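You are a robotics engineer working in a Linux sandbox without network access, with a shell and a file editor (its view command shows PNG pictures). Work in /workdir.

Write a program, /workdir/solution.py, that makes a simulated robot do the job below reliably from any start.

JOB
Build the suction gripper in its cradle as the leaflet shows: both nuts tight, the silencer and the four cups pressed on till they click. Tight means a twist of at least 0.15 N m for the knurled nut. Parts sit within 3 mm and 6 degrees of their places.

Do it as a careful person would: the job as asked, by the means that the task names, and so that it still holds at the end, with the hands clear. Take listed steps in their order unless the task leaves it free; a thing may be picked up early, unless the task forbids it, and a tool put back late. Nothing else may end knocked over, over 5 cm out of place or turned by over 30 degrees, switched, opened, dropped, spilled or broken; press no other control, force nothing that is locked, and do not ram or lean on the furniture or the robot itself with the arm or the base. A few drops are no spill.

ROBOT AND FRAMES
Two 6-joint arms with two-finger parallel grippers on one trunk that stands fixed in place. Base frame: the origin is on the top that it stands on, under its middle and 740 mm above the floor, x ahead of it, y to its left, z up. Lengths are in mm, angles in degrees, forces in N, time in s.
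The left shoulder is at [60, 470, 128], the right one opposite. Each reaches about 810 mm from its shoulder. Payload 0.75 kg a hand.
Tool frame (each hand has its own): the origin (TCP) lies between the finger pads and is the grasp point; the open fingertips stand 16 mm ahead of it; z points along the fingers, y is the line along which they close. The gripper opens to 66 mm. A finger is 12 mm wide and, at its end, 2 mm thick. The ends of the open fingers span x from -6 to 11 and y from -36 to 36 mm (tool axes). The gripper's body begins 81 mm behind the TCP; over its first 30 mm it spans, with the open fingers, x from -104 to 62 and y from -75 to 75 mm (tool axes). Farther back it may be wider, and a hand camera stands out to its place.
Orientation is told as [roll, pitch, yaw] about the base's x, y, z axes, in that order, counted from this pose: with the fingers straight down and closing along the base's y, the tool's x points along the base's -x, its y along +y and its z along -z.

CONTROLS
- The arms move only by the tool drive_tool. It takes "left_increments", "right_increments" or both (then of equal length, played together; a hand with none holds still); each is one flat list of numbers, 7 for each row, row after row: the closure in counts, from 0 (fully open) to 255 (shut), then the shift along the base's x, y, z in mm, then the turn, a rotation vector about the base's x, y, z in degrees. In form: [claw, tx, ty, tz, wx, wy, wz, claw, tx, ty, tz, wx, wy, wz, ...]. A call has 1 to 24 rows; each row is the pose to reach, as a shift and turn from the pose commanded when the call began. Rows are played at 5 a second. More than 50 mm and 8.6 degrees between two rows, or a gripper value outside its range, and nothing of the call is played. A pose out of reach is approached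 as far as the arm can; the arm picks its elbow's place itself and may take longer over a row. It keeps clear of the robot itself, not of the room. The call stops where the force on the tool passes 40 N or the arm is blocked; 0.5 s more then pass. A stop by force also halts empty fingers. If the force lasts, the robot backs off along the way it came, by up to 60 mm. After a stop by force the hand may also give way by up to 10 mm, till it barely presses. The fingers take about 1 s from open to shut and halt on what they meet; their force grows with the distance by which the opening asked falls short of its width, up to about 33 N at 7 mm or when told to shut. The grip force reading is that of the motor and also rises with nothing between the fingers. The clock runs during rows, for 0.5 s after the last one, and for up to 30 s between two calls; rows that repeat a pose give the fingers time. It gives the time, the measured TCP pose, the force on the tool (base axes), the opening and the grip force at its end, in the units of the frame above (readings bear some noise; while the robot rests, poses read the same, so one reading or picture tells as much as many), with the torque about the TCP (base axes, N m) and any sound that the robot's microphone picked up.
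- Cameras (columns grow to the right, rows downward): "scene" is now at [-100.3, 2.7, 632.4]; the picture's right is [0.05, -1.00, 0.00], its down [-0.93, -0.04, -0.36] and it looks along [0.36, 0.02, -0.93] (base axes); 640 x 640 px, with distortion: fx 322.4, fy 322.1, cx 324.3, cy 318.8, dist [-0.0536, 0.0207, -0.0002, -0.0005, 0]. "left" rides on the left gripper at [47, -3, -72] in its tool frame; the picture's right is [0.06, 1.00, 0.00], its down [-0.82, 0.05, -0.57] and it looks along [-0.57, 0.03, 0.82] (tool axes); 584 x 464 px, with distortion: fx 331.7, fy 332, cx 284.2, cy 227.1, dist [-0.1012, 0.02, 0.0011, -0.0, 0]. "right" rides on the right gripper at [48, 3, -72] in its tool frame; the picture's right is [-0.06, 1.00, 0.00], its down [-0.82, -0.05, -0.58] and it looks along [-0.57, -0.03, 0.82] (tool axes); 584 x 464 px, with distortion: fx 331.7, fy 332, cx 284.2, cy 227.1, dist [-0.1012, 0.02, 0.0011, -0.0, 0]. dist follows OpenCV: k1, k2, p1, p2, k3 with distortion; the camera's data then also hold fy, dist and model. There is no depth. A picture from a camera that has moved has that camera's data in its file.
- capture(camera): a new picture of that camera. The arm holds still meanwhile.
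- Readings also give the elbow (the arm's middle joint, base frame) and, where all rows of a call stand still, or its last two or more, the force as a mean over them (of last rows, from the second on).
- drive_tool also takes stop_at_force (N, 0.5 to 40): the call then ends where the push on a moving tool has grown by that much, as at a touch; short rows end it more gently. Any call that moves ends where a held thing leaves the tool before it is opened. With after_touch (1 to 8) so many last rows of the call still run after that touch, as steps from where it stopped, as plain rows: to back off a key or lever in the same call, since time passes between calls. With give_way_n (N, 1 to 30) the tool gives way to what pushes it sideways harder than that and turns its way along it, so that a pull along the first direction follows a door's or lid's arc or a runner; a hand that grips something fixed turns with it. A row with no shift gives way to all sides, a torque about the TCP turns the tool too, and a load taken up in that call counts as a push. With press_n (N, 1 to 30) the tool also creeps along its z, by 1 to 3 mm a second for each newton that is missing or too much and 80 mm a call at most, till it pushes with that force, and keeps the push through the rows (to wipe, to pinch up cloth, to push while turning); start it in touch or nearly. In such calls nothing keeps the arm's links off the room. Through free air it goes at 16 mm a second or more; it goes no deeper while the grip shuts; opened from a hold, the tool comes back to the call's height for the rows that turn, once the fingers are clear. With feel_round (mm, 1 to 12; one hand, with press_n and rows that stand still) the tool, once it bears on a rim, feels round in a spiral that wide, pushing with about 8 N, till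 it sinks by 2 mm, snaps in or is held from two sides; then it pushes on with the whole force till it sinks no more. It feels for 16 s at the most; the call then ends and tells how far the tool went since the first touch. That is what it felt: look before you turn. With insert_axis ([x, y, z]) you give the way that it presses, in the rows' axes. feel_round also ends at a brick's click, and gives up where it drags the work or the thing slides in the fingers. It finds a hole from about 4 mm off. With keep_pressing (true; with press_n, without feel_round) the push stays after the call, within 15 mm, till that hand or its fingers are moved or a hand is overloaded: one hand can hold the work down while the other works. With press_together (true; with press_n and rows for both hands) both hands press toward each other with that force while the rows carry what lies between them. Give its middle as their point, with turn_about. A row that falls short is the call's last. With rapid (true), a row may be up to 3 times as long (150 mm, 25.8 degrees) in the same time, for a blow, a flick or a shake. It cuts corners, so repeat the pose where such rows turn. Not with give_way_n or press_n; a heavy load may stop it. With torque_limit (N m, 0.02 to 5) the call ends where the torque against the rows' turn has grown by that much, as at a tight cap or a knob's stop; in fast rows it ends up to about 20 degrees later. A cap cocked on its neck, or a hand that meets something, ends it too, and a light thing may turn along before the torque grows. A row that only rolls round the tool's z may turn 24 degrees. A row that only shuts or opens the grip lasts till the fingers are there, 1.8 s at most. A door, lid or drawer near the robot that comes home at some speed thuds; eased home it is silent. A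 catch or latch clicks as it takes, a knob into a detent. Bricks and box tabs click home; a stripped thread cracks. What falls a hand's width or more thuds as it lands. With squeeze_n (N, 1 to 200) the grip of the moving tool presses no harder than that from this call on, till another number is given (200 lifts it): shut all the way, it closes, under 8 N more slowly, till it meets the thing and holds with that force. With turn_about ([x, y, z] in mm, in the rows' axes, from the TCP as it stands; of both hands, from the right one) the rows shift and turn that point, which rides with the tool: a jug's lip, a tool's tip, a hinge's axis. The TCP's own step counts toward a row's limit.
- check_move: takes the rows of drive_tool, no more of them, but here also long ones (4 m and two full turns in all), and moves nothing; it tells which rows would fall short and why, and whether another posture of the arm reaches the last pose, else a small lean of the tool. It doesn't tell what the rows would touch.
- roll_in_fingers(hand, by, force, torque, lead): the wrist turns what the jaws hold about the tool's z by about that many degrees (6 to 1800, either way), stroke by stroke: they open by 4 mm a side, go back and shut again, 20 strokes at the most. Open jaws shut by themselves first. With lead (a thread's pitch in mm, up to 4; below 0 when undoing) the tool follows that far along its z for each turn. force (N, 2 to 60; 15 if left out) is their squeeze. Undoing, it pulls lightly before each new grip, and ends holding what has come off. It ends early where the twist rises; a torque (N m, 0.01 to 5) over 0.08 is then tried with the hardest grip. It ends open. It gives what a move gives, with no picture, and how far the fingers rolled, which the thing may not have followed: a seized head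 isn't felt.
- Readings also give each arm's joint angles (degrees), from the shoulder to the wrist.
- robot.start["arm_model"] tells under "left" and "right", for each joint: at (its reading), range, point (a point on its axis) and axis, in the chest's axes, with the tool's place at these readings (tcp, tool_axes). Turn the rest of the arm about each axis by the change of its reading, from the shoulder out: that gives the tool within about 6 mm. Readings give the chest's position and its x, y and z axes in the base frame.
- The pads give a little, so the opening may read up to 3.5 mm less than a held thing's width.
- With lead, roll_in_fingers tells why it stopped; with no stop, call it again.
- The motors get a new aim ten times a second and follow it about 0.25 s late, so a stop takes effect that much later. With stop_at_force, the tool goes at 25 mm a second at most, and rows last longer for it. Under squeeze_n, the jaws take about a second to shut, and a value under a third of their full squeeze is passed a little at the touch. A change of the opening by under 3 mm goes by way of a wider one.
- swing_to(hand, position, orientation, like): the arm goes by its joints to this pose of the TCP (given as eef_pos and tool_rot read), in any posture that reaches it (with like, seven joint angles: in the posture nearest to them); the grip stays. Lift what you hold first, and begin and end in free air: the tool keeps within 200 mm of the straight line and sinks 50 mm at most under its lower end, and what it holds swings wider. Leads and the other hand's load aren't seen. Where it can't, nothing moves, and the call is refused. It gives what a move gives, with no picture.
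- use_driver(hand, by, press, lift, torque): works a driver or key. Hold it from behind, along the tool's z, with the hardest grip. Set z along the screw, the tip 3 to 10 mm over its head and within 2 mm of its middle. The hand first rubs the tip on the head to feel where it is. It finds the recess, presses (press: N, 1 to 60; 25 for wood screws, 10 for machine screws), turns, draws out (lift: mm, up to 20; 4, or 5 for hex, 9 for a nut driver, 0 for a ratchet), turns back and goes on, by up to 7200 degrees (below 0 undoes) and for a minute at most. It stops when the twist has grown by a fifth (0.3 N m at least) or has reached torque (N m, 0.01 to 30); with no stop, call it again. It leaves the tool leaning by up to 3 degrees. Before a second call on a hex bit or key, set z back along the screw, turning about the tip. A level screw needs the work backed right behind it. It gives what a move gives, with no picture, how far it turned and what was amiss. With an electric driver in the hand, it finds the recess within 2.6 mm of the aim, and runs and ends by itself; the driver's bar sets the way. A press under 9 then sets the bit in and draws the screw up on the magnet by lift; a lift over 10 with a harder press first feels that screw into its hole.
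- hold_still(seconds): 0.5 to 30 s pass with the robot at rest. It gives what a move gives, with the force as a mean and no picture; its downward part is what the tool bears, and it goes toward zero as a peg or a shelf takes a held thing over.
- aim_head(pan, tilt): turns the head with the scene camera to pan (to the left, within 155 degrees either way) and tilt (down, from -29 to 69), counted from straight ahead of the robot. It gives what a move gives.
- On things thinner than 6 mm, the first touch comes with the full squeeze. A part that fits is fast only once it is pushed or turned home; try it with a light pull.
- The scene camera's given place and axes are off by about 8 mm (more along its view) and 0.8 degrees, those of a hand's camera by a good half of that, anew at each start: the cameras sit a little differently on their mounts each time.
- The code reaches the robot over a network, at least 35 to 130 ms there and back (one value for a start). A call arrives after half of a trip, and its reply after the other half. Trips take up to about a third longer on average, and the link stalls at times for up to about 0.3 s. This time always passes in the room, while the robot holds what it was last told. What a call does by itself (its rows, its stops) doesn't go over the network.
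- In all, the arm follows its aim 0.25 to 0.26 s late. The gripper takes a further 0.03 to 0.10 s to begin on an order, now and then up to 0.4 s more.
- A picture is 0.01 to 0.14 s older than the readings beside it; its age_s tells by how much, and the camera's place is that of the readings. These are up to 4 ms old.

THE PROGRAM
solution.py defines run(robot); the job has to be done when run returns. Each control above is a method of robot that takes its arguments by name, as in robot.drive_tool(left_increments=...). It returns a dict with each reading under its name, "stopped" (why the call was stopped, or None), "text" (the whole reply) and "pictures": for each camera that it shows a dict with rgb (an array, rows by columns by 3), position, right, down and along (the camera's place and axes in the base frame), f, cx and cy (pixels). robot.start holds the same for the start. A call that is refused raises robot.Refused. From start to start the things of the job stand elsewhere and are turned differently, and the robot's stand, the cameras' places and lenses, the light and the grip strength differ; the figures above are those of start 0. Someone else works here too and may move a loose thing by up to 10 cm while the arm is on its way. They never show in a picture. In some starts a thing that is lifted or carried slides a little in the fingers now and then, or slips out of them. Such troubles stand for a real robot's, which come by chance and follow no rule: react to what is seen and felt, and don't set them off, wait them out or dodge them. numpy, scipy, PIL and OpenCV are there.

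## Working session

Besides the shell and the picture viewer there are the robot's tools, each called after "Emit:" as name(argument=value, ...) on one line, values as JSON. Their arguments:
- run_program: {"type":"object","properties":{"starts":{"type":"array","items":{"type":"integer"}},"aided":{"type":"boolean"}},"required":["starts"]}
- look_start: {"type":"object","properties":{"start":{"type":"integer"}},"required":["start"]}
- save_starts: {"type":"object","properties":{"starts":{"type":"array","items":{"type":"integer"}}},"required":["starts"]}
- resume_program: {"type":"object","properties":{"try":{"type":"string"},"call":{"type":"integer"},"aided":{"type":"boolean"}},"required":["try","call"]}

Start 0 reads:
time_s: 0.0
left_eef_pos: [271.7, 399.4, 288.8]
left_tool_rot: [0.3, 0.5, 0.0]
left_wrist_force: [0.0, 0.8, -0.2]
left_ft_torque: [0.0, -0.04, 0.01]
left_width: 66.0
left_grasp_force: 0.2
left_joint angles: [18.6, -24.1, 0.0, 102.1, -0.1, 102.7, 18.5]
left_elbow: [-4.0, 491.8, 426.0]
right_eef_pos: [395.6, -469.1, 203.0]
right_tool_rot: [0.1, 0.8, 0.2]
right_wrist_force: [-0.1, 0.1, -0.1]
right_ft_torque: [-0.01, 0.04, -0.01]
right_width: 66.0
right_grasp_force: 0.0
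right_joint angles: [0.1, -3.8, 0.0, 99.2, 0.1, 85.4, -0.1]
right_elbow: [100.1, -470.0, 431.0]
chest position: [0.0, 0.0, 127.9]
chest axes: [[1.0, 0.0, 0.0], [0.0, 1.0, 0.0], [0.0, 0.0, 1.0]]
head pan, tilt: [2.6, 68.8]
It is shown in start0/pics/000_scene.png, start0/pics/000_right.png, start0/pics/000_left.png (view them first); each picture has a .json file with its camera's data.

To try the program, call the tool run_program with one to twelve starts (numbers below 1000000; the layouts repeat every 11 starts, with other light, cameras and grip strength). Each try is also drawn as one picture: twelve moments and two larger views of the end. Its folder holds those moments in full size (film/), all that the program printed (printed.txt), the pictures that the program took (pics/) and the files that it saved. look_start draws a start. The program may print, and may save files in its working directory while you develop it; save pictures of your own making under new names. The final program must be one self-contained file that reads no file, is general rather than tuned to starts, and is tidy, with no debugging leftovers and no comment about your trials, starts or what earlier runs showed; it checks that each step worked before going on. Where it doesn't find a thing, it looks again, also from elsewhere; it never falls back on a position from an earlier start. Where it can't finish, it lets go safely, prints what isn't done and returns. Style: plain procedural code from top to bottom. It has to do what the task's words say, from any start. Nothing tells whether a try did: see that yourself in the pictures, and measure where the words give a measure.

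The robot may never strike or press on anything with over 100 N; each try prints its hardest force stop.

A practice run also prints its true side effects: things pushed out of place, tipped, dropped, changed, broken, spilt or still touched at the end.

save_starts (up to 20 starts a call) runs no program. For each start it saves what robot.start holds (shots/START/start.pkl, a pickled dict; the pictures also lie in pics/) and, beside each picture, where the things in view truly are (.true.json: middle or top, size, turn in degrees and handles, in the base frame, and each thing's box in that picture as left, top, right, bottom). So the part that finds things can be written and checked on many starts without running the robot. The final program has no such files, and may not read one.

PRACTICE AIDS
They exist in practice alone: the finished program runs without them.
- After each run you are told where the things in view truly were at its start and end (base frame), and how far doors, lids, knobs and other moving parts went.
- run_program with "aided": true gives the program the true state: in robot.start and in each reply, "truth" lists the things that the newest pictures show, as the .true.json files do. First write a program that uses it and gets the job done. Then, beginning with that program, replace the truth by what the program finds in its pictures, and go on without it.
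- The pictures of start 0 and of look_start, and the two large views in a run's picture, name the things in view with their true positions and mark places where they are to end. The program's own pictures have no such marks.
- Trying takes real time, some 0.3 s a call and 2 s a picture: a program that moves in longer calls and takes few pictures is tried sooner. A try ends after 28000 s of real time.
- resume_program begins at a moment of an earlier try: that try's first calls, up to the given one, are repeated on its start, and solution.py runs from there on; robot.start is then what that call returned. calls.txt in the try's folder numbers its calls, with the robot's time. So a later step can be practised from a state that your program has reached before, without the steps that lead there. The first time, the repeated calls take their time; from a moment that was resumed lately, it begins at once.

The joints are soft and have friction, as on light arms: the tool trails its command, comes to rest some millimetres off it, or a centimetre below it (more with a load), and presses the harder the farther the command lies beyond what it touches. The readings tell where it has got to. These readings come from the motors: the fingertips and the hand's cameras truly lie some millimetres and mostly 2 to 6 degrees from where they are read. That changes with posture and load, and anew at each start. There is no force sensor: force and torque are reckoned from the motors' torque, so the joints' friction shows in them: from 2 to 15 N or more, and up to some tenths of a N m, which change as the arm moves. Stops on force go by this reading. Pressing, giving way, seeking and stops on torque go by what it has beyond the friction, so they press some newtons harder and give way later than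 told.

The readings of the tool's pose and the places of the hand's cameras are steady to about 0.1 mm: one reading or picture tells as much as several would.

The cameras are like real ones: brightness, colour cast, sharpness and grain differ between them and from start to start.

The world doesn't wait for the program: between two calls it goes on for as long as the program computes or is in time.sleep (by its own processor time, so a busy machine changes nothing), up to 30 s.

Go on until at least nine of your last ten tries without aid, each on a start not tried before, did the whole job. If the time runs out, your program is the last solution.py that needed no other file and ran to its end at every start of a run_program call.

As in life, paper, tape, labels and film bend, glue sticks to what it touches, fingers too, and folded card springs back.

```bash
cd /workdir; ls -laR . | head -50; for f in start0/pics/*.json; do echo $f; cat $f; echo; done; nproc; free -g; python3 -c "import cv2, scipy, numpy; print(cv2.__version__, scipy.__version__, numpy.__version__)"
```

```text
.:
total 16
drwxr-xr-x  4 agent agent 4096 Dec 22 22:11 .
drwxr-xr-x 22 root  root  4096 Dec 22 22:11 ..
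drwxr-xr-x  2 agent agent 4096 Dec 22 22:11 pics
drwxr-xr-x  3 agent agent 4096 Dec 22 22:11 start0

./pics:
total 8
drwxr-xr-x 2 agent agent 4096 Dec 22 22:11 .
drwxr-xr-x 4 agent agent 4096 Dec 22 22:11 ..

./start0:
total 12
drwxr-xr-x 3 agent agent 4096 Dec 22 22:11 .
drwxr-xr-x 4 agent agent 4096 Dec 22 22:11 ..
drwxr-xr-x 2 agent agent 4096 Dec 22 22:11 pics

./start0/pics:
total 1192
drwxr-xr-x 2 agent agent   4096 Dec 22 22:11 .
drwxr-xr-x 3 agent agent   4096 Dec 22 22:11 ..
-rw-r--r-- 1 agent agent    269 Jan  1  1970 000_left.json
-rw-r--r-- 1 agent agent 388053 Jan  1  1970 000_left.png
-rw-r--r-- 1 agent agent    271 Jan  1  1970 000_right.json
-rw-r--r-- 1 agent agent 292010 Jan  1  1970 000_right.png
-rw-r--r-- 1 agent agent    272 Jan  1  1970 000_scene.json
-rw-r--r-- 1 agent agent 512717 Jan  1  1970 000_scene.png
start0/pics/000_left.json
{"position": [224.5, 395.6, 360.7], "right": [-0.0579, 0.9983, 0.0058], "down": [0.8236, 0.0444, 0.5654], "along": [0.5643, 0.0376, -0.8248], "f": 331.7, "cx": 284.2, "cy": 227.1, "fy": 332.0, "dist": [-0.1012, 0.02, 0.0011, -0.0, 0], "model": "radial", "age_s": 0.023}
start0/pics/000_right.json
{"position": [348.4, -467.1, 274.4], "right": [0.0578, 0.9983, 0.0012], "down": [0.8261, -0.0486, 0.5615], "along": [0.5605, -0.0315, -0.8275], "f": 331.7, "cx": 284.2, "cy": 227.1, "fy": 332.0, "dist": [-0.1012, 0.02, 0.0011, -0.0, 0], "model": "radial", "age_s": 0.019}
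start0/pics/000_scene.json
{"position": [-100.3, 2.7, 632.4], "right": [0.0459, -0.9989, 0.0], "down": [-0.9311, -0.0428, -0.3624], "along": [0.362, 0.0166, -0.932], "f": 322.4, "cx": 324.3, "cy": 318.8, "fy": 322.1, "dist": [-0.0536, 0.0207, -0.0002, -0.0005, 0], "model": "radial", "age_s": 0.046}
2
               total        used        free      shared  buff/cache   available
Mem:               3           0           3           0           0           3
Swap:              0           0           0
4.12.0 1.16.1 2.3.5
```

View /workdir/start0/pics/000_scene.png

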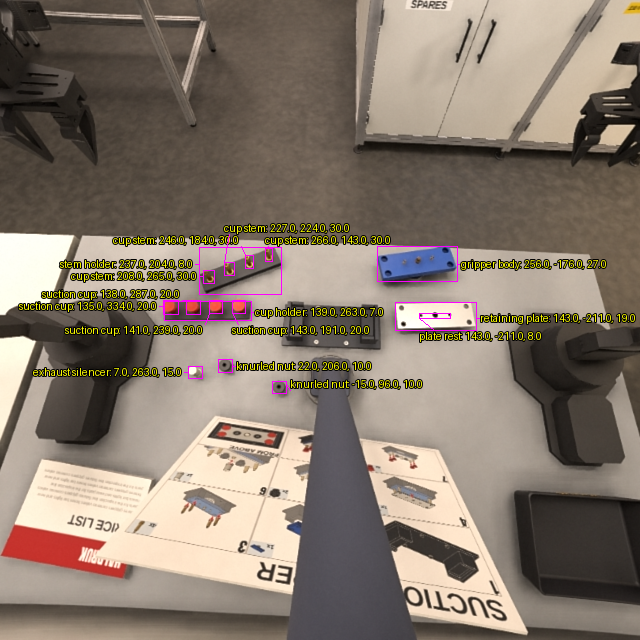

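View /workdir/start0/pics/000_right.png

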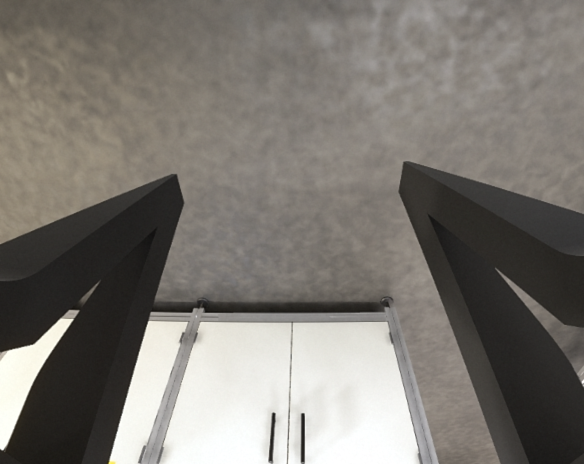

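View /workdir/start0/pics/000_left.png

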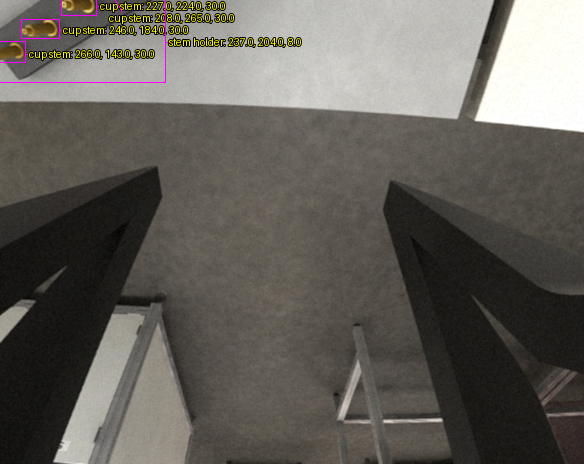

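Emit:
save_starts(starts=[0,1,2,3,4,5,6,7,8,9,10])

```text
shots/0: start.pkl, pics/000_scene.true.json, pics/000_right.true.json, pics/000_left.true.json
shots/1: start.pkl, pics/000_scene.true.json, pics/000_right.true.json, pics/000_left.true.json
shots/2: start.pkl, pics/000_scene.true.json, pics/000_right.true.json, pics/000_left.true.json
shots/3: start.pkl, pics/000_scene.true.json, pics/000_right.true.json, pics/000_left.true.json
shots/4: start.pkl, pics/000_scene.true.json, pics/000_right.true.json, pics/000_left.true.json
shots/5: start.pkl, pics/000_scene.true.json, pics/000_right.true.json, pics/000_left.true.json
shots/6: start.pkl, pics/000_scene.true.json, pics/000_right.true.json, pics/000_left.true.json
shots/7: start.pkl, pics/000_scene.true.json, pics/000_right.true.json, pics/000_left.true.json
shots/8: start.pkl, pics/000_scene.true.json, pics/000_right.true.json, pics/000_left.true.json
shots/9: start.pkl, pics/000_scene.true.json, pics/000_right.true.json, pics/000_left.true.json
shots/10: start.pkl, pics/000_scene.true.json, pics/000_right.true.json, pics/000_left.true.json
```

```bash
cd /workdir; ls shots/0 shots/0/pics; cat shots/0/pics/000_scene.true.json; echo; python3 -c "
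import pickle
d=pickle.load(open('shots/0/start.pkl','rb'))
for k,v in d.items():
    if k=='pictures':
        for c,p in v.items(): print(c,{a:(b if a!='rgb' else b.shape) for a,b in p.items()})
    else: print(k,repr(v))
"
```

```text
shots/0:
pics
start.pkl

shots/0/pics:
000_left.json
000_left.png
000_left.true.json
000_right.json
000_right.png
000_right.true.json
000_scene.json
000_scene.png
000_scene.true.json
{"time_s": 0.0, "things": [{"name": "gripper body", "centre": [256.0, -176.0, 27.0], "size": [160.0, 54.0, 55.0], "yaw": 102.0, "tilt": 0, "foot_top_z": [0.0, 55.0], "box": [377, 246, 457, 281]}, {"name": "retaining plate", "centre": [143.0, -211.0, 19.0], "size": [160.0, 54.0, 6.0], "yaw": 94.0, "tilt": 0, "foot_top_z": [16.0, 22.0], "box": [395, 302, 476, 330]}, {"name": "cup stem", "centre": [266.0, 143.0, 30.0], "size": [14.0, 14.0, 47.0], "yaw": 116.0, "tilt": 0, "foot_top_z": [6.0, 53.0], "box": [265, 248, 272, 261]}, {"name": "cup stem", "centre": [246.0, 184.0, 30.0], "size": [14.0, 14.0, 47.0], "yaw": 116.0, "tilt": 0, "foot_top_z": [6.0, 53.0], "box": [245, 255, 253, 268]}, {"name": "cup stem", "centre": [227.0, 224.0, 30.0], "size": [14.0, 14.0, 47.0], "yaw": 116.0, "tilt": 0, "foot_top_z": [6.0, 53.0], "box": [224, 262, 234, 275]}, {"name": "cup stem", "centre": [208.0, 265.0, 30.0], "size": [14.0, 14.0, 47.0], "yaw": 116.0, "tilt": 0, "foot_top_z": [6.0, 53.0], "box": [203, 270, 214, 283]}, {"name": "suction cup", "centre": [143.0, 191.0, 20.0], "size": [25.0, 25.0, 24.0], "yaw": 93.0, "tilt": 0, "foot_top_z": [8.0, 32.0], "box": [232, 300, 245, 313]}, {"name": "suction cup", "centre": [141.0, 239.0, 20.0], "size": [25.0, 25.0, 24.0], "yaw": 93.0, "tilt": 0, "foot_top_z": [8.0, 32.0], "box": [209, 300, 222, 313]}, {"name": "suction cup", "centre":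 [138.0, 287.0, 20.0], "size": [25.0, 25.0, 24.0], "yaw": 93.0, "tilt": 0, "foot_top_z": [8.0, 32.0], "box": [186, 300, 200, 314]}, {"name": "suction cup", "centre": [135.0, 334.0, 20.0], "size": [25.0, 25.0, 24.0], "yaw": 93.0, "tilt": 0, "foot_top_z": [8.0, 32.0], "box": [163, 300, 178, 314]}, {"name": "knurled nut", "centre": [-15.0, 96.0, 10.0], "size": [24.0, 24.0, 20.0], "yaw": 123.0, "tilt": 0, "foot_top_z": [0.0, 20.0], "box": [272, 381, 286, 393]}, {"name": "knurled nut", "centre": [22.0, 206.0, 10.0], "size": [24.0, 24.0, 20.0], "yaw": 111.0, "tilt": 0, "foot_top_z": [0.0, 20.0], "box": [218, 359, 232, 372]}, {"name": "exhaust silencer", "centre": [7.0, 263.0, 15.0], "size": [18.0, 18.0, 30.0], "yaw": 98.0, "tilt": 0, "foot_top_z": [0.0, 30.0], "box": [188, 366, 202, 378]}, {"name": "cup holder", "centre": [139.0, 263.0, 7.0], "size": [180.0, 40.0, 14.0], "yaw": 93.0, "tilt": 0, "foot_top_z": [0.0, 14.0], "box": [164, 301, 251, 320]}, {"name": "stem holder", "centre": [237.0, 204.0, 8.0], "size": [175.0, 44.0, 15.0], "yaw": 116.0, "tilt": 0, "foot_top_z": [0.0, 15.0], "box": [199, 247, 281, 294]}, {"name": "plate rest", "centre": [143.0, -211.0, 8.0], "size": [40.0, 106.0, 16.0], "yaw": -176.0, "tilt": 0, "foot_top_z": [0.0, 16.0], "box": [419, 313, 450, 318]}]}
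stopped None
text 'time_s: 0.0\nleft_eef_pos: [271.7, 399.4, 288.8]\nleft_tool_rot: [0.3, 0.5, 0.0]\nleft_wrist_force: [0.0, 0.8, -0.2]\nleft_ft_torque: [0.0, -0.04, 0.01]\nleft_width: 66.0\nleft_grasp_force: 0.2\nleft_joint angles: [18.6, -24.1, 0.0, 102.1, -0.1, 102.7, 18.5]\nleft_elbow: [-4.0, 491.8, 426.0]\nright_eef_pos: [395.6, -469.1, 203.0]\nright_tool_rot: [0.1, 0.8, 0.2]\nright_wrist_force: [-0.1, 0.1, -0.1]\nright_ft_torque: [-0.01, 0.04, -0.01]\nright_width: 66.0\nright_grasp_force: 0.0\nright_joint angles: [0.1, -3.8, 0.0, 99.2, 0.1, 85.4, -0.1]\nright_elbow: [100.1, -470.0, 431.0]\nchest position: [0.0, 0.0, 127.9]\nchest axes: [[1.0, 0.0, 0.0], [0.0, 1.0, 0.0], [0.0, 0.0, 1.0]]\nhead pan, tilt: [2.6, 68.8]'
time_s 0.0
left_eef_pos [271.7, 399.4, 288.8]
left_tool_rot [0.3, 0.5, 0.0]
left_wrist_force [0.0, 0.8, -0.2]
left_ft_torque [0.0, -0.04, 0.01]
left_width 66.0
left_grasp_force 0.2
left_joint angles [18.6, -24.1, 0.0, 102.1, -0.1, 102.7, 18.5]
left_elbow [-4.0, 491.8, 426.0]
right_eef_pos [395.6, -469.1, 203.0]
right_tool_rot [0.1, 0.8, 0.2]
right_wrist_force [-0.1, 0.1, -0.1]
right_ft_torque [-0.01, 0.04, -0.01]
right_width 66.0
right_grasp_force 0.0
right_joint angles [0.1, -3.8, 0.0, 99.2, 0.1, 85.4, -0.1]
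right_elbow [100.1, -470.0, 431.0]
chest position [0.0, 0.0, 127.9]
chest axes [[1.0, 0.0, 0.0], [0.0, 1.0, 0.0], [0.0, 0.0, 1.0]]
head pan, tilt [2.6, 68.8]
scene {'position': array([-100.3,    2.7,  632.4]), 'right': array([ 0.0459, -0.9989,  0.    ]), 'down': array([-0.9311, -0.0428, -0.3624]), 'along': array([ 0.362 ,  0.0166, -0.932 ]), 'f': 322.4, 'cx': 324.3, 'cy': 318.8, 'fy': 322.1, 'dist': array([-0.0536,  0.0207, -0.0002, -0.0005,  0.    ]), 'model': 'radial', 'age_s': 0.046, 'rgb': (640, 640, 3)}
right {'position': array([ 348.4, -467.1,  274.4]), 'right': array([0.0578, 0.9983, 0.0012]), 'down': array([ 0.8261, -0.0486,  0.5615]), 'along': array([ 0.5605, -0.0315, -0.8275]), 'f': 331.7, 'cx': 284.2, 'cy': 227.1, 'fy': 332.0, 'dist': array([-0.1012,  0.02  ,  0.0011, -0.    ,  0.    ]), 'model': 'radial', 'age_s': 0.019, 'rgb': (464, 584, 3)}
left {'position': array([224.5, 395.6, 360.7]), 'right': array([-0.0579,  0.9983,  0.0058]), 'down': array([0.8236, 0.0444, 0.5654]), 'along': array([ 0.5643,  0.0376, -0.8248]), 'f': 331.7, 'cx': 284.2, 'cy': 227.1, 'fy': 332.0, 'dist': array([-0.1012,  0.02  ,  0.0011, -0.    ,  0.    ]), 'model': 'radial', 'age_s': 0.023, 'rgb': (464, 584, 3)}
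arm_model {'left': {'at': [18.57, -24.08, 0.0, 102.07, -0.1, 102.67, 18.47], 'range': [[-175.0, 175.0], [-104.0, 70.0], [0.0, 0.0], [2.0, 178.0], [-175.0, 175.0], [-105.0, 126.0], [-175.0, 175.0]], 'point': [[60.0, 470.0, -48.0], [60.0, 470.0, 0.0], [60.0, 470.0, 0.0], [-4.5, 491.7, 298.2], [181.0, 429.4, 339.8], [273.7, 398.2, 360.7], [272.6, 398.8, 255.9]], 'axis': [[0.0, 0.0, -1.0], [0.3185, 0.9479, 0.0], [0.0, 0.0, 0.0], [0.3185, 0.9479, 0.0], [-0.9272, 0.3115, -0.2081], [0.3181, 0.948, 0.0017], [0.0103, -0.0053, 0.9999]], 'slides': [False, False, False, False, False, False, False], 'tcp': [271.7, 399.3, 160.9], 'tool_axes': [[-1.0, 0.0006, 0.0095], [0.0006, 1.0, 0.0053], [-0.0095, 0.0053, -0.9999]]}, 'right': {'at': [0.11, -3.79, 0.0, 99.2, 0.11, 85.42, -0.11], 'range': [[-175.0, 175.0], [-104.0, 70.0], [0.0, 0.0], [2.0, 178.0], [-175.0, 175.0], [-105.0, 126.0], [-175.0, 175.0]], 'point': [[60.0, -470.0, -48.0], [60.0, -470.0, 0.0], [60.0, -470.0, 0.0], [99.6, -469.9, 303.3], [298.7, -469.5, 284.5], [398.3, -469.3, 275.0], [396.8, -469.1, 170.3]], 'axis': [[0.0, 0.0, 1.0], [-0.0019, 1.0, 0.0], [0.0, 0.0, 0.0], [-0.0019, 1.0, 0.0], [0.9955, 0.0019, -0.0943], [-0.0018, 1.0, 0.002], [-0.0145, 0.0019, -0.9999]], 'slides': [False, False, False, False, False, False, False], 'tcp': [395.5, -469.0, 75.3], 'tool_axes': [[-0.9999, -0.0029, 0.0137], [-0.0029, 1.0, 0.002], [-0.0137, 0.002, -0.9999]]}}
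```

```bash
cd /workdir; mkdir -p tmp; python3 -c "
import pickle,numpy as np,cv2
ims=[]
for s in range(1,7):
    d=pickle.load(open(f'shots/{s}/start.pkl','rb'))
    ims.append(d['pictures']['scene']['rgb'][150:,:,::-1])
cv2.imwrite('tmp/a.png',np.vstack([np.hstack(ims[:3]),np.hstack(ims[3:])]))
"
```

```text
(no output)
```

View /workdir/tmp/a.png

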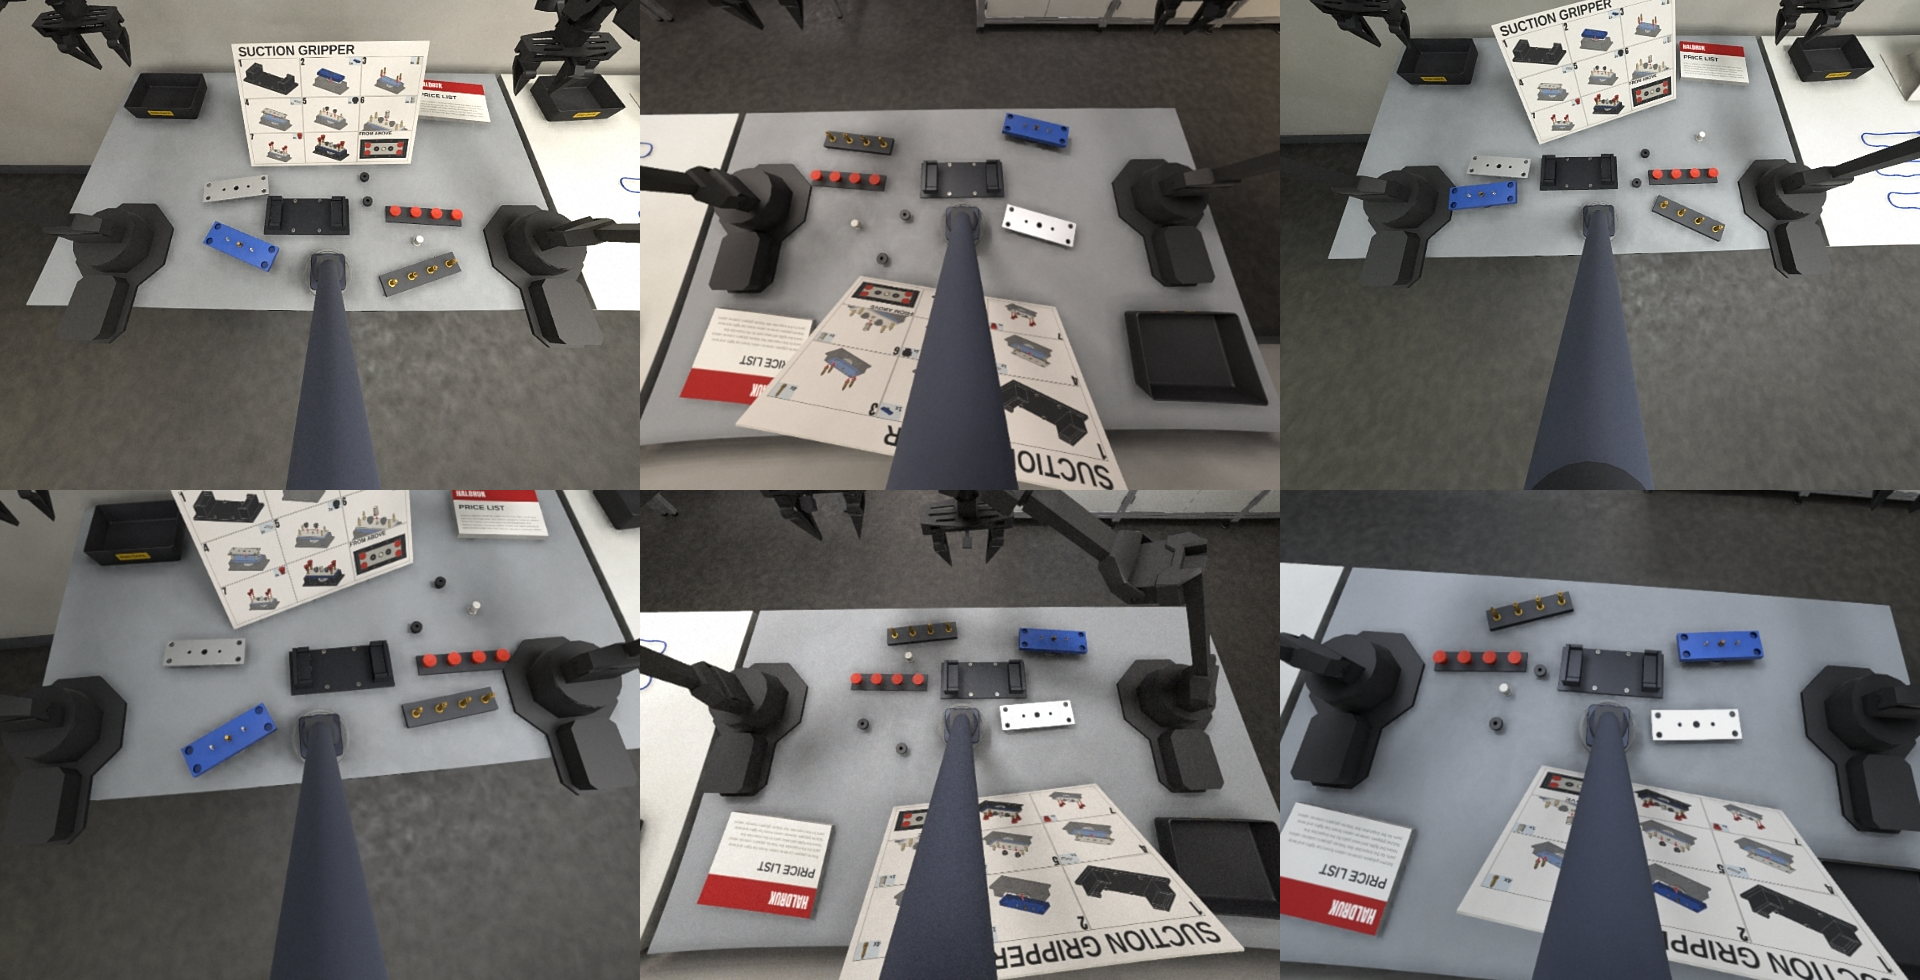

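```bash
cd /workdir; python3 -c "
import pickle,numpy as np,cv2,json
ims=[]
for s in range(7,11):
    d=pickle.load(open(f'shots/{s}/start.pkl','rb'))
    ims.append(d['pictures']['scene']['rgb'][130:520,:,::-1])
cv2.imwrite('tmp/a.png',np.vstack([np.hstack(ims[:2]),np.hstack(ims[2:])]))
for s in range(11):
    d=pickle.load(open(f'shots/{s}/start.pkl','rb'))
    t=json.load(open(f'shots/{s}/pics/000_scene.true.json'))['things']
    print(s,'cam',d['pictures']['scene']['position'],d['pictures']['scene']['f'],d['head pan, tilt'],'sh',d['arm_model']['left']['point'][1],d['chest position'],'L',d['left_eef_pos'],'R',d['right_eef_pos'], d['pictures']['left']['f'],d['pictures']['left']['rgb'].shape)
    print('   ',' '.join(f\"{x['name'].split()[-1][:4]}({x['centre'][0]:.0f},{x['centre'][1]:.0f},{x['yaw']:.0f})\" for x in t if x['name'] not in('cup stem','suction cup','plate rest')))
"
```

```text
0 cam [-100.3    2.7  632.4] 322.4 [2.6, 68.8] sh [60.0, 470.0, 0.0] [0.0, 0.0, 127.9] L [271.7, 399.4, 288.8] R [395.6, -469.1, 203.0] 331.7 (464, 584, 3)
    body(256,-176,102) plat(143,-211,94) nut(-15,96,123) nut(22,206,111) sile(7,263,98) hold(139,263,93) hold(237,204,116)
1 cam [-9.090e+01  4.000e-01  6.399e+02] 282.6 [0.3, 62.1] sh [60.0, 470.0, 0.0] [0.1, 0.1, 127.9] L [396.4, 470.5, 248.1] R [312.7, -404.3, 254.9] 331.7 (464, 584, 3)
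    body(56,191,-111) plat(201,227,-82) nut(170,-96,-93) nut(236,-92,-75) sile(74,-205,-87) tote(500,480,-92) book(500,-370,-96) hold(136,-228,-94)
2 cam [-1.003e+02 -5.000e-01  6.324e+02] 272.7 [-0.4, 68.8] sh [60.0, 470.0, 0.0] [-0.1, 0.1, 128.0] L [290.1, 301.7, 315.4] R [395.4, -469.7, 203.6] 331.7 (464, 584, 3)
    body(235,-185,74) plat(-1,-172,73) nut(28,131,102) nut(-67,175,52) sile(8,240,77) hold(217,263,82) hold(116,276,85)
3 cam [-100.4   -1.2  632.4] 260.8 [-1.2, 68.8] sh [60.0, 470.0, 0.0] [-0.0, -0.1, 128.2] L [395.6, 469.2, 203.8] R [395.7, -469.3, 203.5] 331.7 (464, 584, 3)
    body(71,280,-85) plat(152,256,-96) nut(184,-126,-94) nut(101,-98,-82) sile(231,-284,-113) tote(500,480,-92) book(500,-370,-96) tote(500,-740,-86)
4 cam [-100.6   -6.4  632.4] 343.3 [-6.1, 68.8] sh [60.0, 470.0, 0.0] [-0.0, -0.1, 128.0] L [395.3, 471.1, 203.2] R [395.8, -469.4, 203.4] 331.7 (464, 584, 3)
    body(12,159,-64) plat(189,214,-94) nut(207,-212,-88) nut(310,-284,-61) sile(240,-340,-63) book(500,-470,-96) tote(500,380,-92) hold(126,-291,-91)
5 cam [-9.870e+01 -2.000e-01  6.335e+02] 285.1 [-0.2, 67.7] sh [60.0, 470.0, 0.0] [0.2, -0.0, 128.0] L [289.3, 202.6, 294.0] R [288.4, -12.7, 224.6] 331.7 (464, 584, 3)
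    body(203,-218,86) plat(28,-165,94) nut(-41,130,119) nut(11,219,120) sile(171,127,122) hold(238,100,96) hold(112,172,89)
6 cam [-100.4    4.1  632.5] 343.7 [3.9, 68.8] sh [60.0, 470.0, 0.0] [-0.0, -0.0, 128.1] L [304.0, 369.1, 346.5] R [395.4, -469.6, 203.7] 331.7 (464, 584, 3)
    body(175,-203,97) plat(22,-158,95) nut(103,136,81) nut(-4,201,87) sile(60,195,84) hold(234,177,110) hold(116,257,94)
7 cam [-100.7    7.3  632.4] 328.4 [7.1, 68.8] sh [60.0, 470.0, 0.0] [0.0, -0.0, 128.0] L [394.8, 470.0, 203.0] R [309.6, -377.4, 316.1] 331.7 (464, 584, 3)
    body(19,223,-67) plat(145,290,-76) nut(208,-145,-62) nut(205,-193,-83) sile(227,-292,-69) tote(500,480,-92) book(500,-370,-96)
8 cam [-96.6   1.8 635.1] 301.1 [1.6, 66.2] sh [60.0, 470.0, 0.0] [0.0, -0.1, 127.8] L [287.9, -3.6, 221.8] R [262.3, -326.7, 350.5] 331.7 (464, 584, 3)
    body(45,241,-93) plat(188,322,-95) nut(230,-53,-115) nut(176,-191,-99) sile(293,-175,-126) leaf(451,93,-105) hold(114,-206,-85) hold(20,-229,-110)
9 cam [-92.9  -1.7 638.2] 295.2 [-1.4, 63.5] sh [60.0, 470.0, 0.0] [0.1, -0.0, 128.0] L [348.8, 423.5, 330.0] R [395.6, -469.0, 203.5] 331.7 (464, 584, 3)
    body(209,-189,92) plat(91,-249,113) nut(63,140,124) nut(-7,112,76) sile(26,247,59) hold(254,254,92) hold(127,271,80)
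10 cam [-101.6   12.6  632.4] 252.5 [12.3, 68.8] sh [60.0, 470.0, 0.0] [-0.2, -0.1, 127.9] L [396.4, 470.6, 277.9] R [297.5, -380.9, 283.6] 331.7 (464, 584, 3)
    body(56,256,-64) plat(171,297,-86) nut(151,-104,-91) nut(225,-213,-87) sile(241,-275,-63) tote(500,480,-92) book(500,-370,-96) hold(126,-234,-82)
```

View /workdir/tmp/a.png

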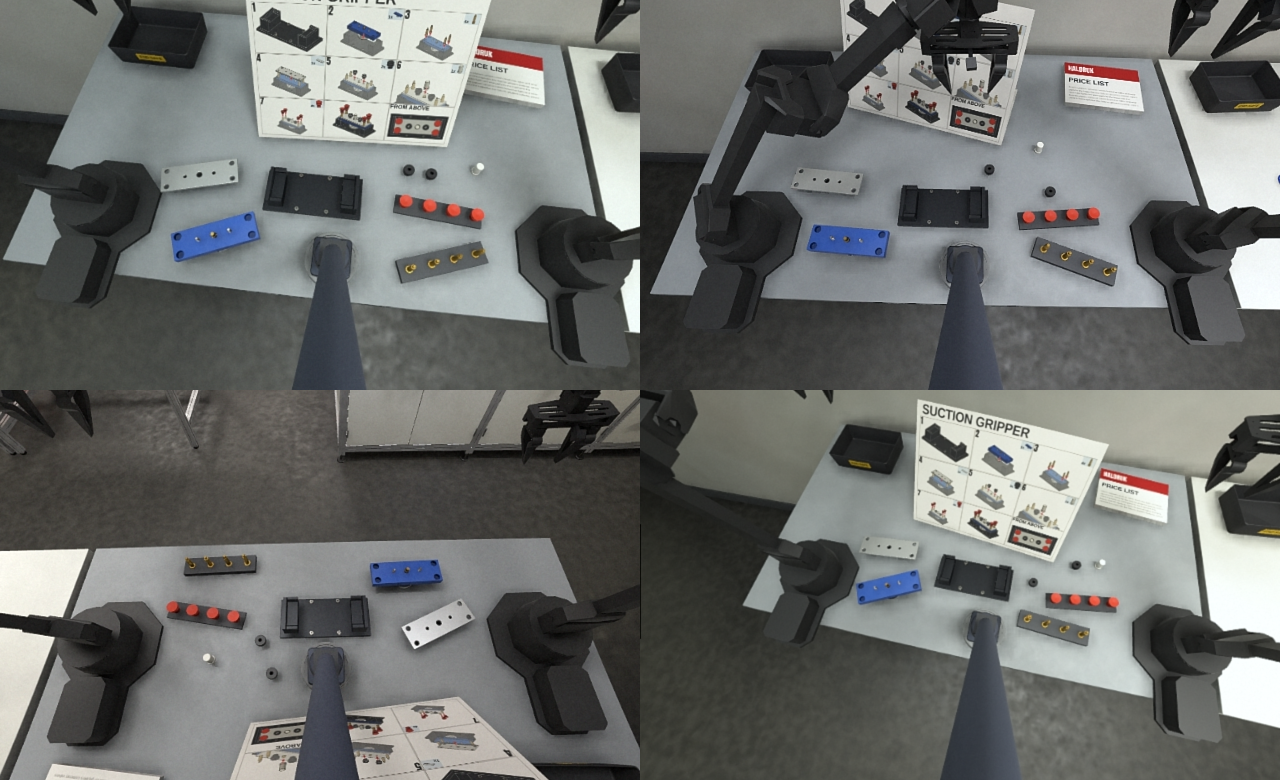

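Emit:
look_start(start=7)

```text
time_s: 0.0
left_eef_pos: [394.8, 470.0, 203.0]
left_tool_rot: [0.2, 0.8, 0.0]
left_wrist_force: [-0.8, -1.0, -0.4]
left_ft_torque: [0.02, 0.01, 0.0]
left_width: 65.9
left_grasp_force: 0.0
left_joint angles: [0.2, -3.9, 0.0, 99.4, -0.2, 85.3, 0.1]
left_elbow: [98.9, 470.0, 430.9]
right_eef_pos: [309.6, -377.4, 316.1]
right_tool_rot: [-0.3, 0.6, 0.1]
right_wrist_force: [0.4, 0.2, -0.4]
right_ft_torque: [-0.03, 0.07, 0.0]
right_width: 65.9
right_grasp_force: 0.1
right_joint angles: [20.4, -15.0, 0.0, 89.0, 0.0, 106.6, 20.3]
right_elbow: [40.9, -476.9, 433.1]
chest position: [0.0, -0.0, 128.0]
chest axes: [[1.0, 0.0004, 0.0], [-0.0004, 1.0, 0.0], [0.0, 0.0, 1.0]]
head pan, tilt: [7.1, 68.8]
pictures: runs/002_start7/pics/000_scene.png, runs/002_start7/pics/000_right.png, runs/002_start7/pics/000_left.png
```

```bash
cd /workdir; python3 -c "
import pickle,numpy as np,cv2,json
d=pickle.load(open(f'shots/7/start.pkl','rb'))
im=d['pictures']['scene']['rgb'][100:290,230:500,::-1]
cv2.imwrite('tmp/a.png',cv2.resize(im,None,fx=4,fy=4,interpolation=cv2.INTER_CUBIC))
t=json.load(open(f'shots/8/pics/000_scene.true.json'))['things']
for x in t: 
    if 'leaf' in x['name'] or 'cradle' in x['name']: print(x)
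"; grep -l cradle shots/*/pics/*.true.json; cat shots/*/pics/*.true.json | grep -o '"name": "[a-z ]*"' | sort | uniq -c
```

```text
{'name': 'leaflet', 'centre': [451.0, 93.0, 133.0], 'size': [420.0, 193.0, 265.0], 'yaw': -105.0, 'tilt': 0, 'foot_top_z': [0.0, 265.0], 'box': [196, 101, 396, 276]}
     18 "name": "black antistatic tote"
     27 "name": "cup holder"
    132 "name": "cup stem"
     33 "name": "exhaust silencer"
     33 "name": "gripper body"
     66 "name": "knurled nut"
      3 "name": "leaflet"
     12 "name": "plate rest"
     15 "name": "price list book"
     33 "name": "retaining plate"
     18 "name": "stem holder"
    132 "name": "suction cup"
```

View /workdir/tmp/a.png

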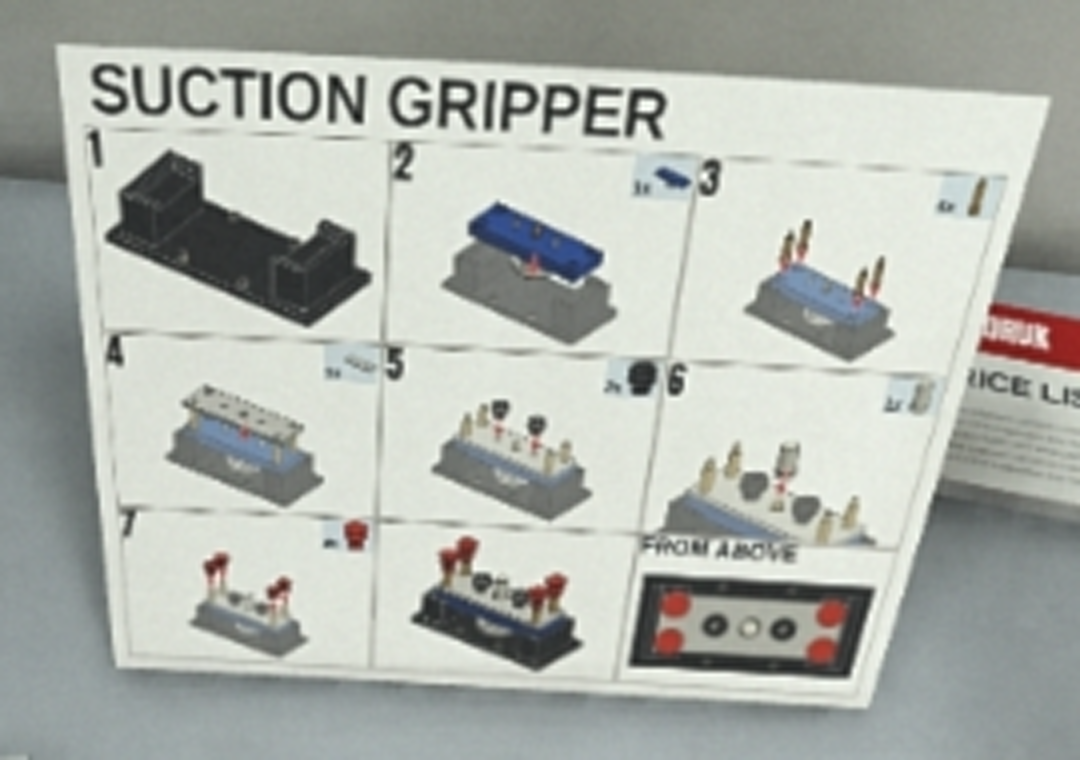

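```bash
cd /workdir; mkdir -p dev; cat > dev/xlib.py <<'EOF'
import numpy as np, cv2, pickle, time
from scipy.spatial.transform import Rotation as Rot
R0=np.diag([-1.,1,-1])
def rpy2R(r): return Rot.from_euler('xyz',r,degrees=True).as_matrix()@R0
def R2rpy(R): return Rot.from_matrix(R@R0).as_euler('xyz',degrees=True)
class X:
    def __init__(s,robot):
        s.r=robot; s.last=robot.start; s.claw={'left':0,'right':0}; s.log=[('start',{},robot.start)]
    def call(s,name,tag='',**k):
        o=getattr(s.r,name)(**k)
        if 'left_eef_pos' in o: s.last=o
        s.log.append((name+':'+tag,k,o)); return o
    def pose(s,h): return np.array(s.last[h+'_eef_pos']),rpy2R(s.last[h+'_tool_rot'])
    def rel(s,h,d,w=(0,0,0),step=40,hold=1,**k):
        d=np.array(d,float);w=np.array(w,float)
        n=int(max(1,np.ceil(np.linalg.norm(d)/step),np.ceil(np.linalg.norm(w)/8)))
        if n+hold>24:
            s.rel(h,d/2,w/2,step,0,**k); return s.rel(h,d/2,w/2,step,hold,**k)
        rows=[[s.claw[h],*(d*min(i,n)/n),*(w*min(i,n)/n)] for i in range(1,n+1+hold)]
        return s.call('drive_tool',**{h+'_increments':[float(v) for r in rows for v in r]},**k)
    def go(s,h,p,rpy,**k):
        p0,Ra=s.pose(h)
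        R=rpy2R(rpy) if np.ndim(rpy)==1 else rpy
        return s.rel(h,np.array(p)-p0,Rot.from_matrix(R@Ra.T).as_rotvec(degrees=True),**k)
    def save(s): pickle.dump(s.log,open('log.pkl','wb'))
EOF
cat dev/xlib.py > solution.py; cat >> solution.py <<'EOF'
def run(robot):
    import os,sys
    print(os.getcwd(),sys.version)
    x=X(robot)
    try:
        def look(h,p,rpy,tag):
            o=x.go(h,p,rpy); print(tag,p,o[h+'_eef_pos'],o[h+'_tool_rot'],o['stopped'],o[h+'_wrist_force'],list(o['pictures']))
            return o,x.call('capture',tag,camera=h)
        x.go('left',[250,330,230],[0,0,-45])
        o,c=look('left',[145,280,130],[0,0,-76],'plate')
        print(o['text']);print(c['text']);print(c.keys())
        look('left',[145,280,65],[0,0,-76],'plate')
        x.go('left',[145,280,140],[0,0,-76])
        look('left',[19,223,140],[0,0,-67],'body')
        look('left',[19,223,95],[0,0,-67],'body')
        look('left',[19,223,95],[0,0,-157],'body')
        x.go('left',[150,150,170],[0,0,-90])
        look('left',[130,10,170],[0,0,-90],'cradle')
        look('left',[130,10,100],[0,0,-90],'cradle')
        look('left',[130,-40,100],[0,0,-90],'cradle')
        x.call('capture',camera='scene')
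        x.go('left',[200,250,200],[0,0,-90])
        x.go('right',[250,-330,230],[0,0,45])
        look('right',[227,-292,75],[0,0,90],'sil')
        look('right',[205,-193,65],[0,0,90],'nut')
        look('right',[130,-230,80],[0,0,90],'cups')
        x.go('right',[130,-230,120],[0,0,90])
        look('right',[30,-200,100],[0,0,160],'stems')
    finally: x.save()
EOF
```

```text
(no output)
```

Emit:
run_program(starts=[7], aided=true)

```text
start 7: the program ran to its end; ended at 34 s after 31 calls; force stops 0; side effects: none; picture: runs/003_start7/film.png
truly, at the start (base frame, mm): gripper body middle [19.0, 223.0, 27.0], turned -67.0 degrees; retaining plate middle [145.0, 290.0, 19.0], turned -76.0 degrees; cup stem middle [1.0, -149.0, 30.0], turned -72.0 degrees; cup stem middle [15.0, -192.0, 30.0], turned -72.0 degrees; cup stem middle [29.0, -235.0, 30.0], turned -72.0 degrees; cup stem middle [43.0, -277.0, 30.0], turned -72.0 degrees; suction cup middle [132.0, -136.0, 20.0], turned -95.0 degrees; suction cup middle [128.0, -184.0, 20.0], turned -95.0 degrees; suction cup middle [124.0, -232.0, 20.0], turned -95.0 degrees; suction cup middle [119.0, -280.0, 20.0], turned -95.0 degrees; knurled nut middle [208.0, -145.0, 10.0], turned -62.0 degrees; knurled nut middle [205.0, -193.0, 10.0], turned -83.0 degrees; exhaust silencer middle [227.0, -292.0, 15.0], turned -69.0 degrees; black antistatic tote middle [500.0, 480.0, 28.0], turned -92.0 degrees; price list book middle [500.0, -370.0, 8.0], turned -96.0 degrees; plate rest middle [145.0, 290.0, 8.0], turned 14.0 degrees
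truly, at the end (base frame, mm): gripper body middle [19.0, 223.0, 27.0], turned -67.0 degrees; retaining plate middle [145.0, 290.0, 19.0], turned -76.0 degrees; cup stem middle [1.0, -149.0, 30.0], turned -72.0 degrees; cup stem middle [15.0, -192.0, 30.0], turned -72.0 degrees; cup stem middle [29.0, -235.0, 30.0], turned -72.0 degrees; cup stem middle [43.0, -277.0, 30.0], turned -72.0 degrees; suction cup middle [132.0, -136.0, 20.0], turned -95.0 degrees; suction cup middle [128.0, -184.0, 20.0], turned -95.0 degrees; suction cup middle [124.0, -232.0, 20.0], turned -95.0 degrees; suction cup middle [119.0, -280.0, 20.0], turned -95.0 degrees; knurled nut middle [208.0, -145.0, 10.0], turned -62.0 degrees; knurled nut middle [205.0, -193.0, 10.0], turned -83.0 degrees; exhaust silencer middle [227.0, -292.0, 15.0], turned -69.0 degrees; stem holder middle [22.0, -213.0, 8.0], turned -72.0 degrees; cup holder middle [126.0, -208.0, 7.0], turned -95.0 degrees; plate rest middle [145.0, 290.0, 8.0], turned 14.0 degrees
/workdir/runs/003_start7 3.13.15 (main, Aug  5 2026, 12:25:43) [GCC 15.3.0]
plate [145, 280, 130] [146.5, 282.5, 133.4] [-0.1, -0.3, -76.1] None [1.5, -1.6, 4.4] []
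time_s: 3.6
left_eef_pos: [146.5, 282.5, 133.4]
left_tool_rot: [-0.1, -0.3, -76.1]
left_wrist_force: [1.5, -1.6, 4.4]
left_ft_torque: [0.27, 0.05, -0.01]
left_width: 65.9
left_grasp_force: 0.0
left_joint angles: [65.1, -26.6, 0.0, 134.0, 0.2, 72.3, -11.1]
left_elbow: [26.2, 543.0, 423.0]
right_eef_pos: [309.6, -377.5, 316.2]
right_tool_rot: [-0.4, 0.5, 0.1]
right_wrist_force: [-0.1, 0.1, 0.1]
right_ft_torque: [0.02, 0.17, -0.01]
right_width: 65.9
right_grasp_force: 0.1
right_joint angles: [20.5, -15.0, 0.0, 89.0, -0.2, 106.6, 20.3]
right_elbow: [40.9, -476.9, 433.1]
left joints allow a turn about the tool's z of: [160.0, -180.0]
chest position: [0.0, -0.0, 128.0]
chest axes: [[1.0, 0.0, 0.0], [0.0, 1.0, 0.0], [0.0, 0.0, 1.0]]
head pan, tilt: [7.1, 68.8]
taken
dict_keys(['stopped', 'text', 'taken', 'truth', 'pictures'])
plate [145, 280, 65] [143.0, 280.0, 66.7] [-0.1, -0.2, -76.2] None [0.8, -0.7, 4.1] []
body [19, 223, 140] [19.5, 225.5, 144.0] [1.0, -0.6, -67.0] None [1.8, 5.6, -3.7] []
body [19, 223, 95] [18.1, 219.7, 98.2] [-0.2, -0.5, -66.6] None [-1.4, -1.1, 4.4] []
body [19, 223, 95] [20.1, 220.5, 93.8] [-0.3, -0.2, -156.9] None [0.1, -2.0, 1.3] []
cradle [130, 10, 170] [132.7, 8.1, 170.1] [0.1, 0.2, -89.9] None [-1.0, 12.4, -4.0] []
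cradle [130, 10, 100] [129.3, 9.1, 102.5] [0.2, -0.5, -89.9] None [0.4, -1.5, 4.3] []
cradle [130, -40, 100] [129.0, -37.5, 95.1] [0.1, 0.5, -89.9] None [-2.0, 13.6, -2.2] []
sil [227, -292, 75] [229.2, -294.1, 81.2] [0.1, -0.8, 90.1] None [0.6, -0.8, 4.4] []
nut [205, -193, 65] [199.5, -194.9, 61.8] [0.0, 0.3, 90.4] None [-3.0, -5.5, -0.8] []
cups [130, -230, 80] [134.2, -223.8, 79.3] [-0.1, 0.2, 90.1] None [3.2, 6.9, -2.1] []
stems [30, -200, 100] [30.8, -200.9, 99.7] [0.9, -1.2, 159.5] None [-0.4, -5.6, -0.3] []
```

```bash
cd /workdir; ls runs/003_start7 runs/003_start7/pics | head -70 | tr '\n' ' '; cat > dev/mont.py <<'EOF'
import sys,cv2,numpy as np
def mont(ims,cols=3,out='/workdir/tmp/a.png',sc=1):
    h=max(i.shape[0] for i in ims);w=max(i.shape[1] for i in ims)
    rows=-(-len(ims)//cols)
    M=np.zeros((rows*h,cols*w,3),np.uint8)
    for k,i in enumerate(ims): M[k//cols*h:k//cols*h+i.shape[0],k%cols*w:k%cols*w+i.shape[1]]=i
    if sc!=1: M=cv2.resize(M,None,fx=sc,fy=sc,interpolation=cv2.INTER_AREA if sc<1 else cv2.INTER_CUBIC)
    cv2.imwrite(out,M)
if __name__=='__main__':
    cols=int(sys.argv[1]);sc=float(sys.argv[2]);ims=[]
    for f in sys.argv[3:]:
        i=cv2.imread(f);cv2.putText(i,f.split('/')[-1][:-4],(4,16),0,0.55,(0,255,255),1);ims.append(i)
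    mont(ims,cols,sc=sc)
EOF
python3 - <<'EOF'
import pickle,sys
sys.path.insert(0,'dev')
from mont import mont
L=pickle.load(open('runs/003_start7/log.pkl','rb'))
ims=[list(o['pictures'].values())[0]['rgb'][:,:,::-1] for n,k,o in L if n.startswith('capture') and k['camera']!='scene']
mont(ims[:6]);mont(ims[6:],out='tmp/b.png')
EOF
```

```text
runs/003_start7: calls.txt film film.png log.pkl pics printed.txt solution.py  runs/003_start7/pics: 000_left.json 000_left.png 000_right.json 000_right.png 000_scene.json 000_scene.png 003_left.json 003_left.png 005_left.json 005_left.png 009_left.json 009_left.png 011_left.json 011_left.png 014_left.json 014_left.png 017_left.json 017_left.png 020_left.json 020_left.png 022_left.json 022_left.png 023_scene.json 023_scene.png 028_right.json 028_right.png 030_right.json 030_right.png 032_right.json 032_right.png 036_right.json 036_right.png 
```

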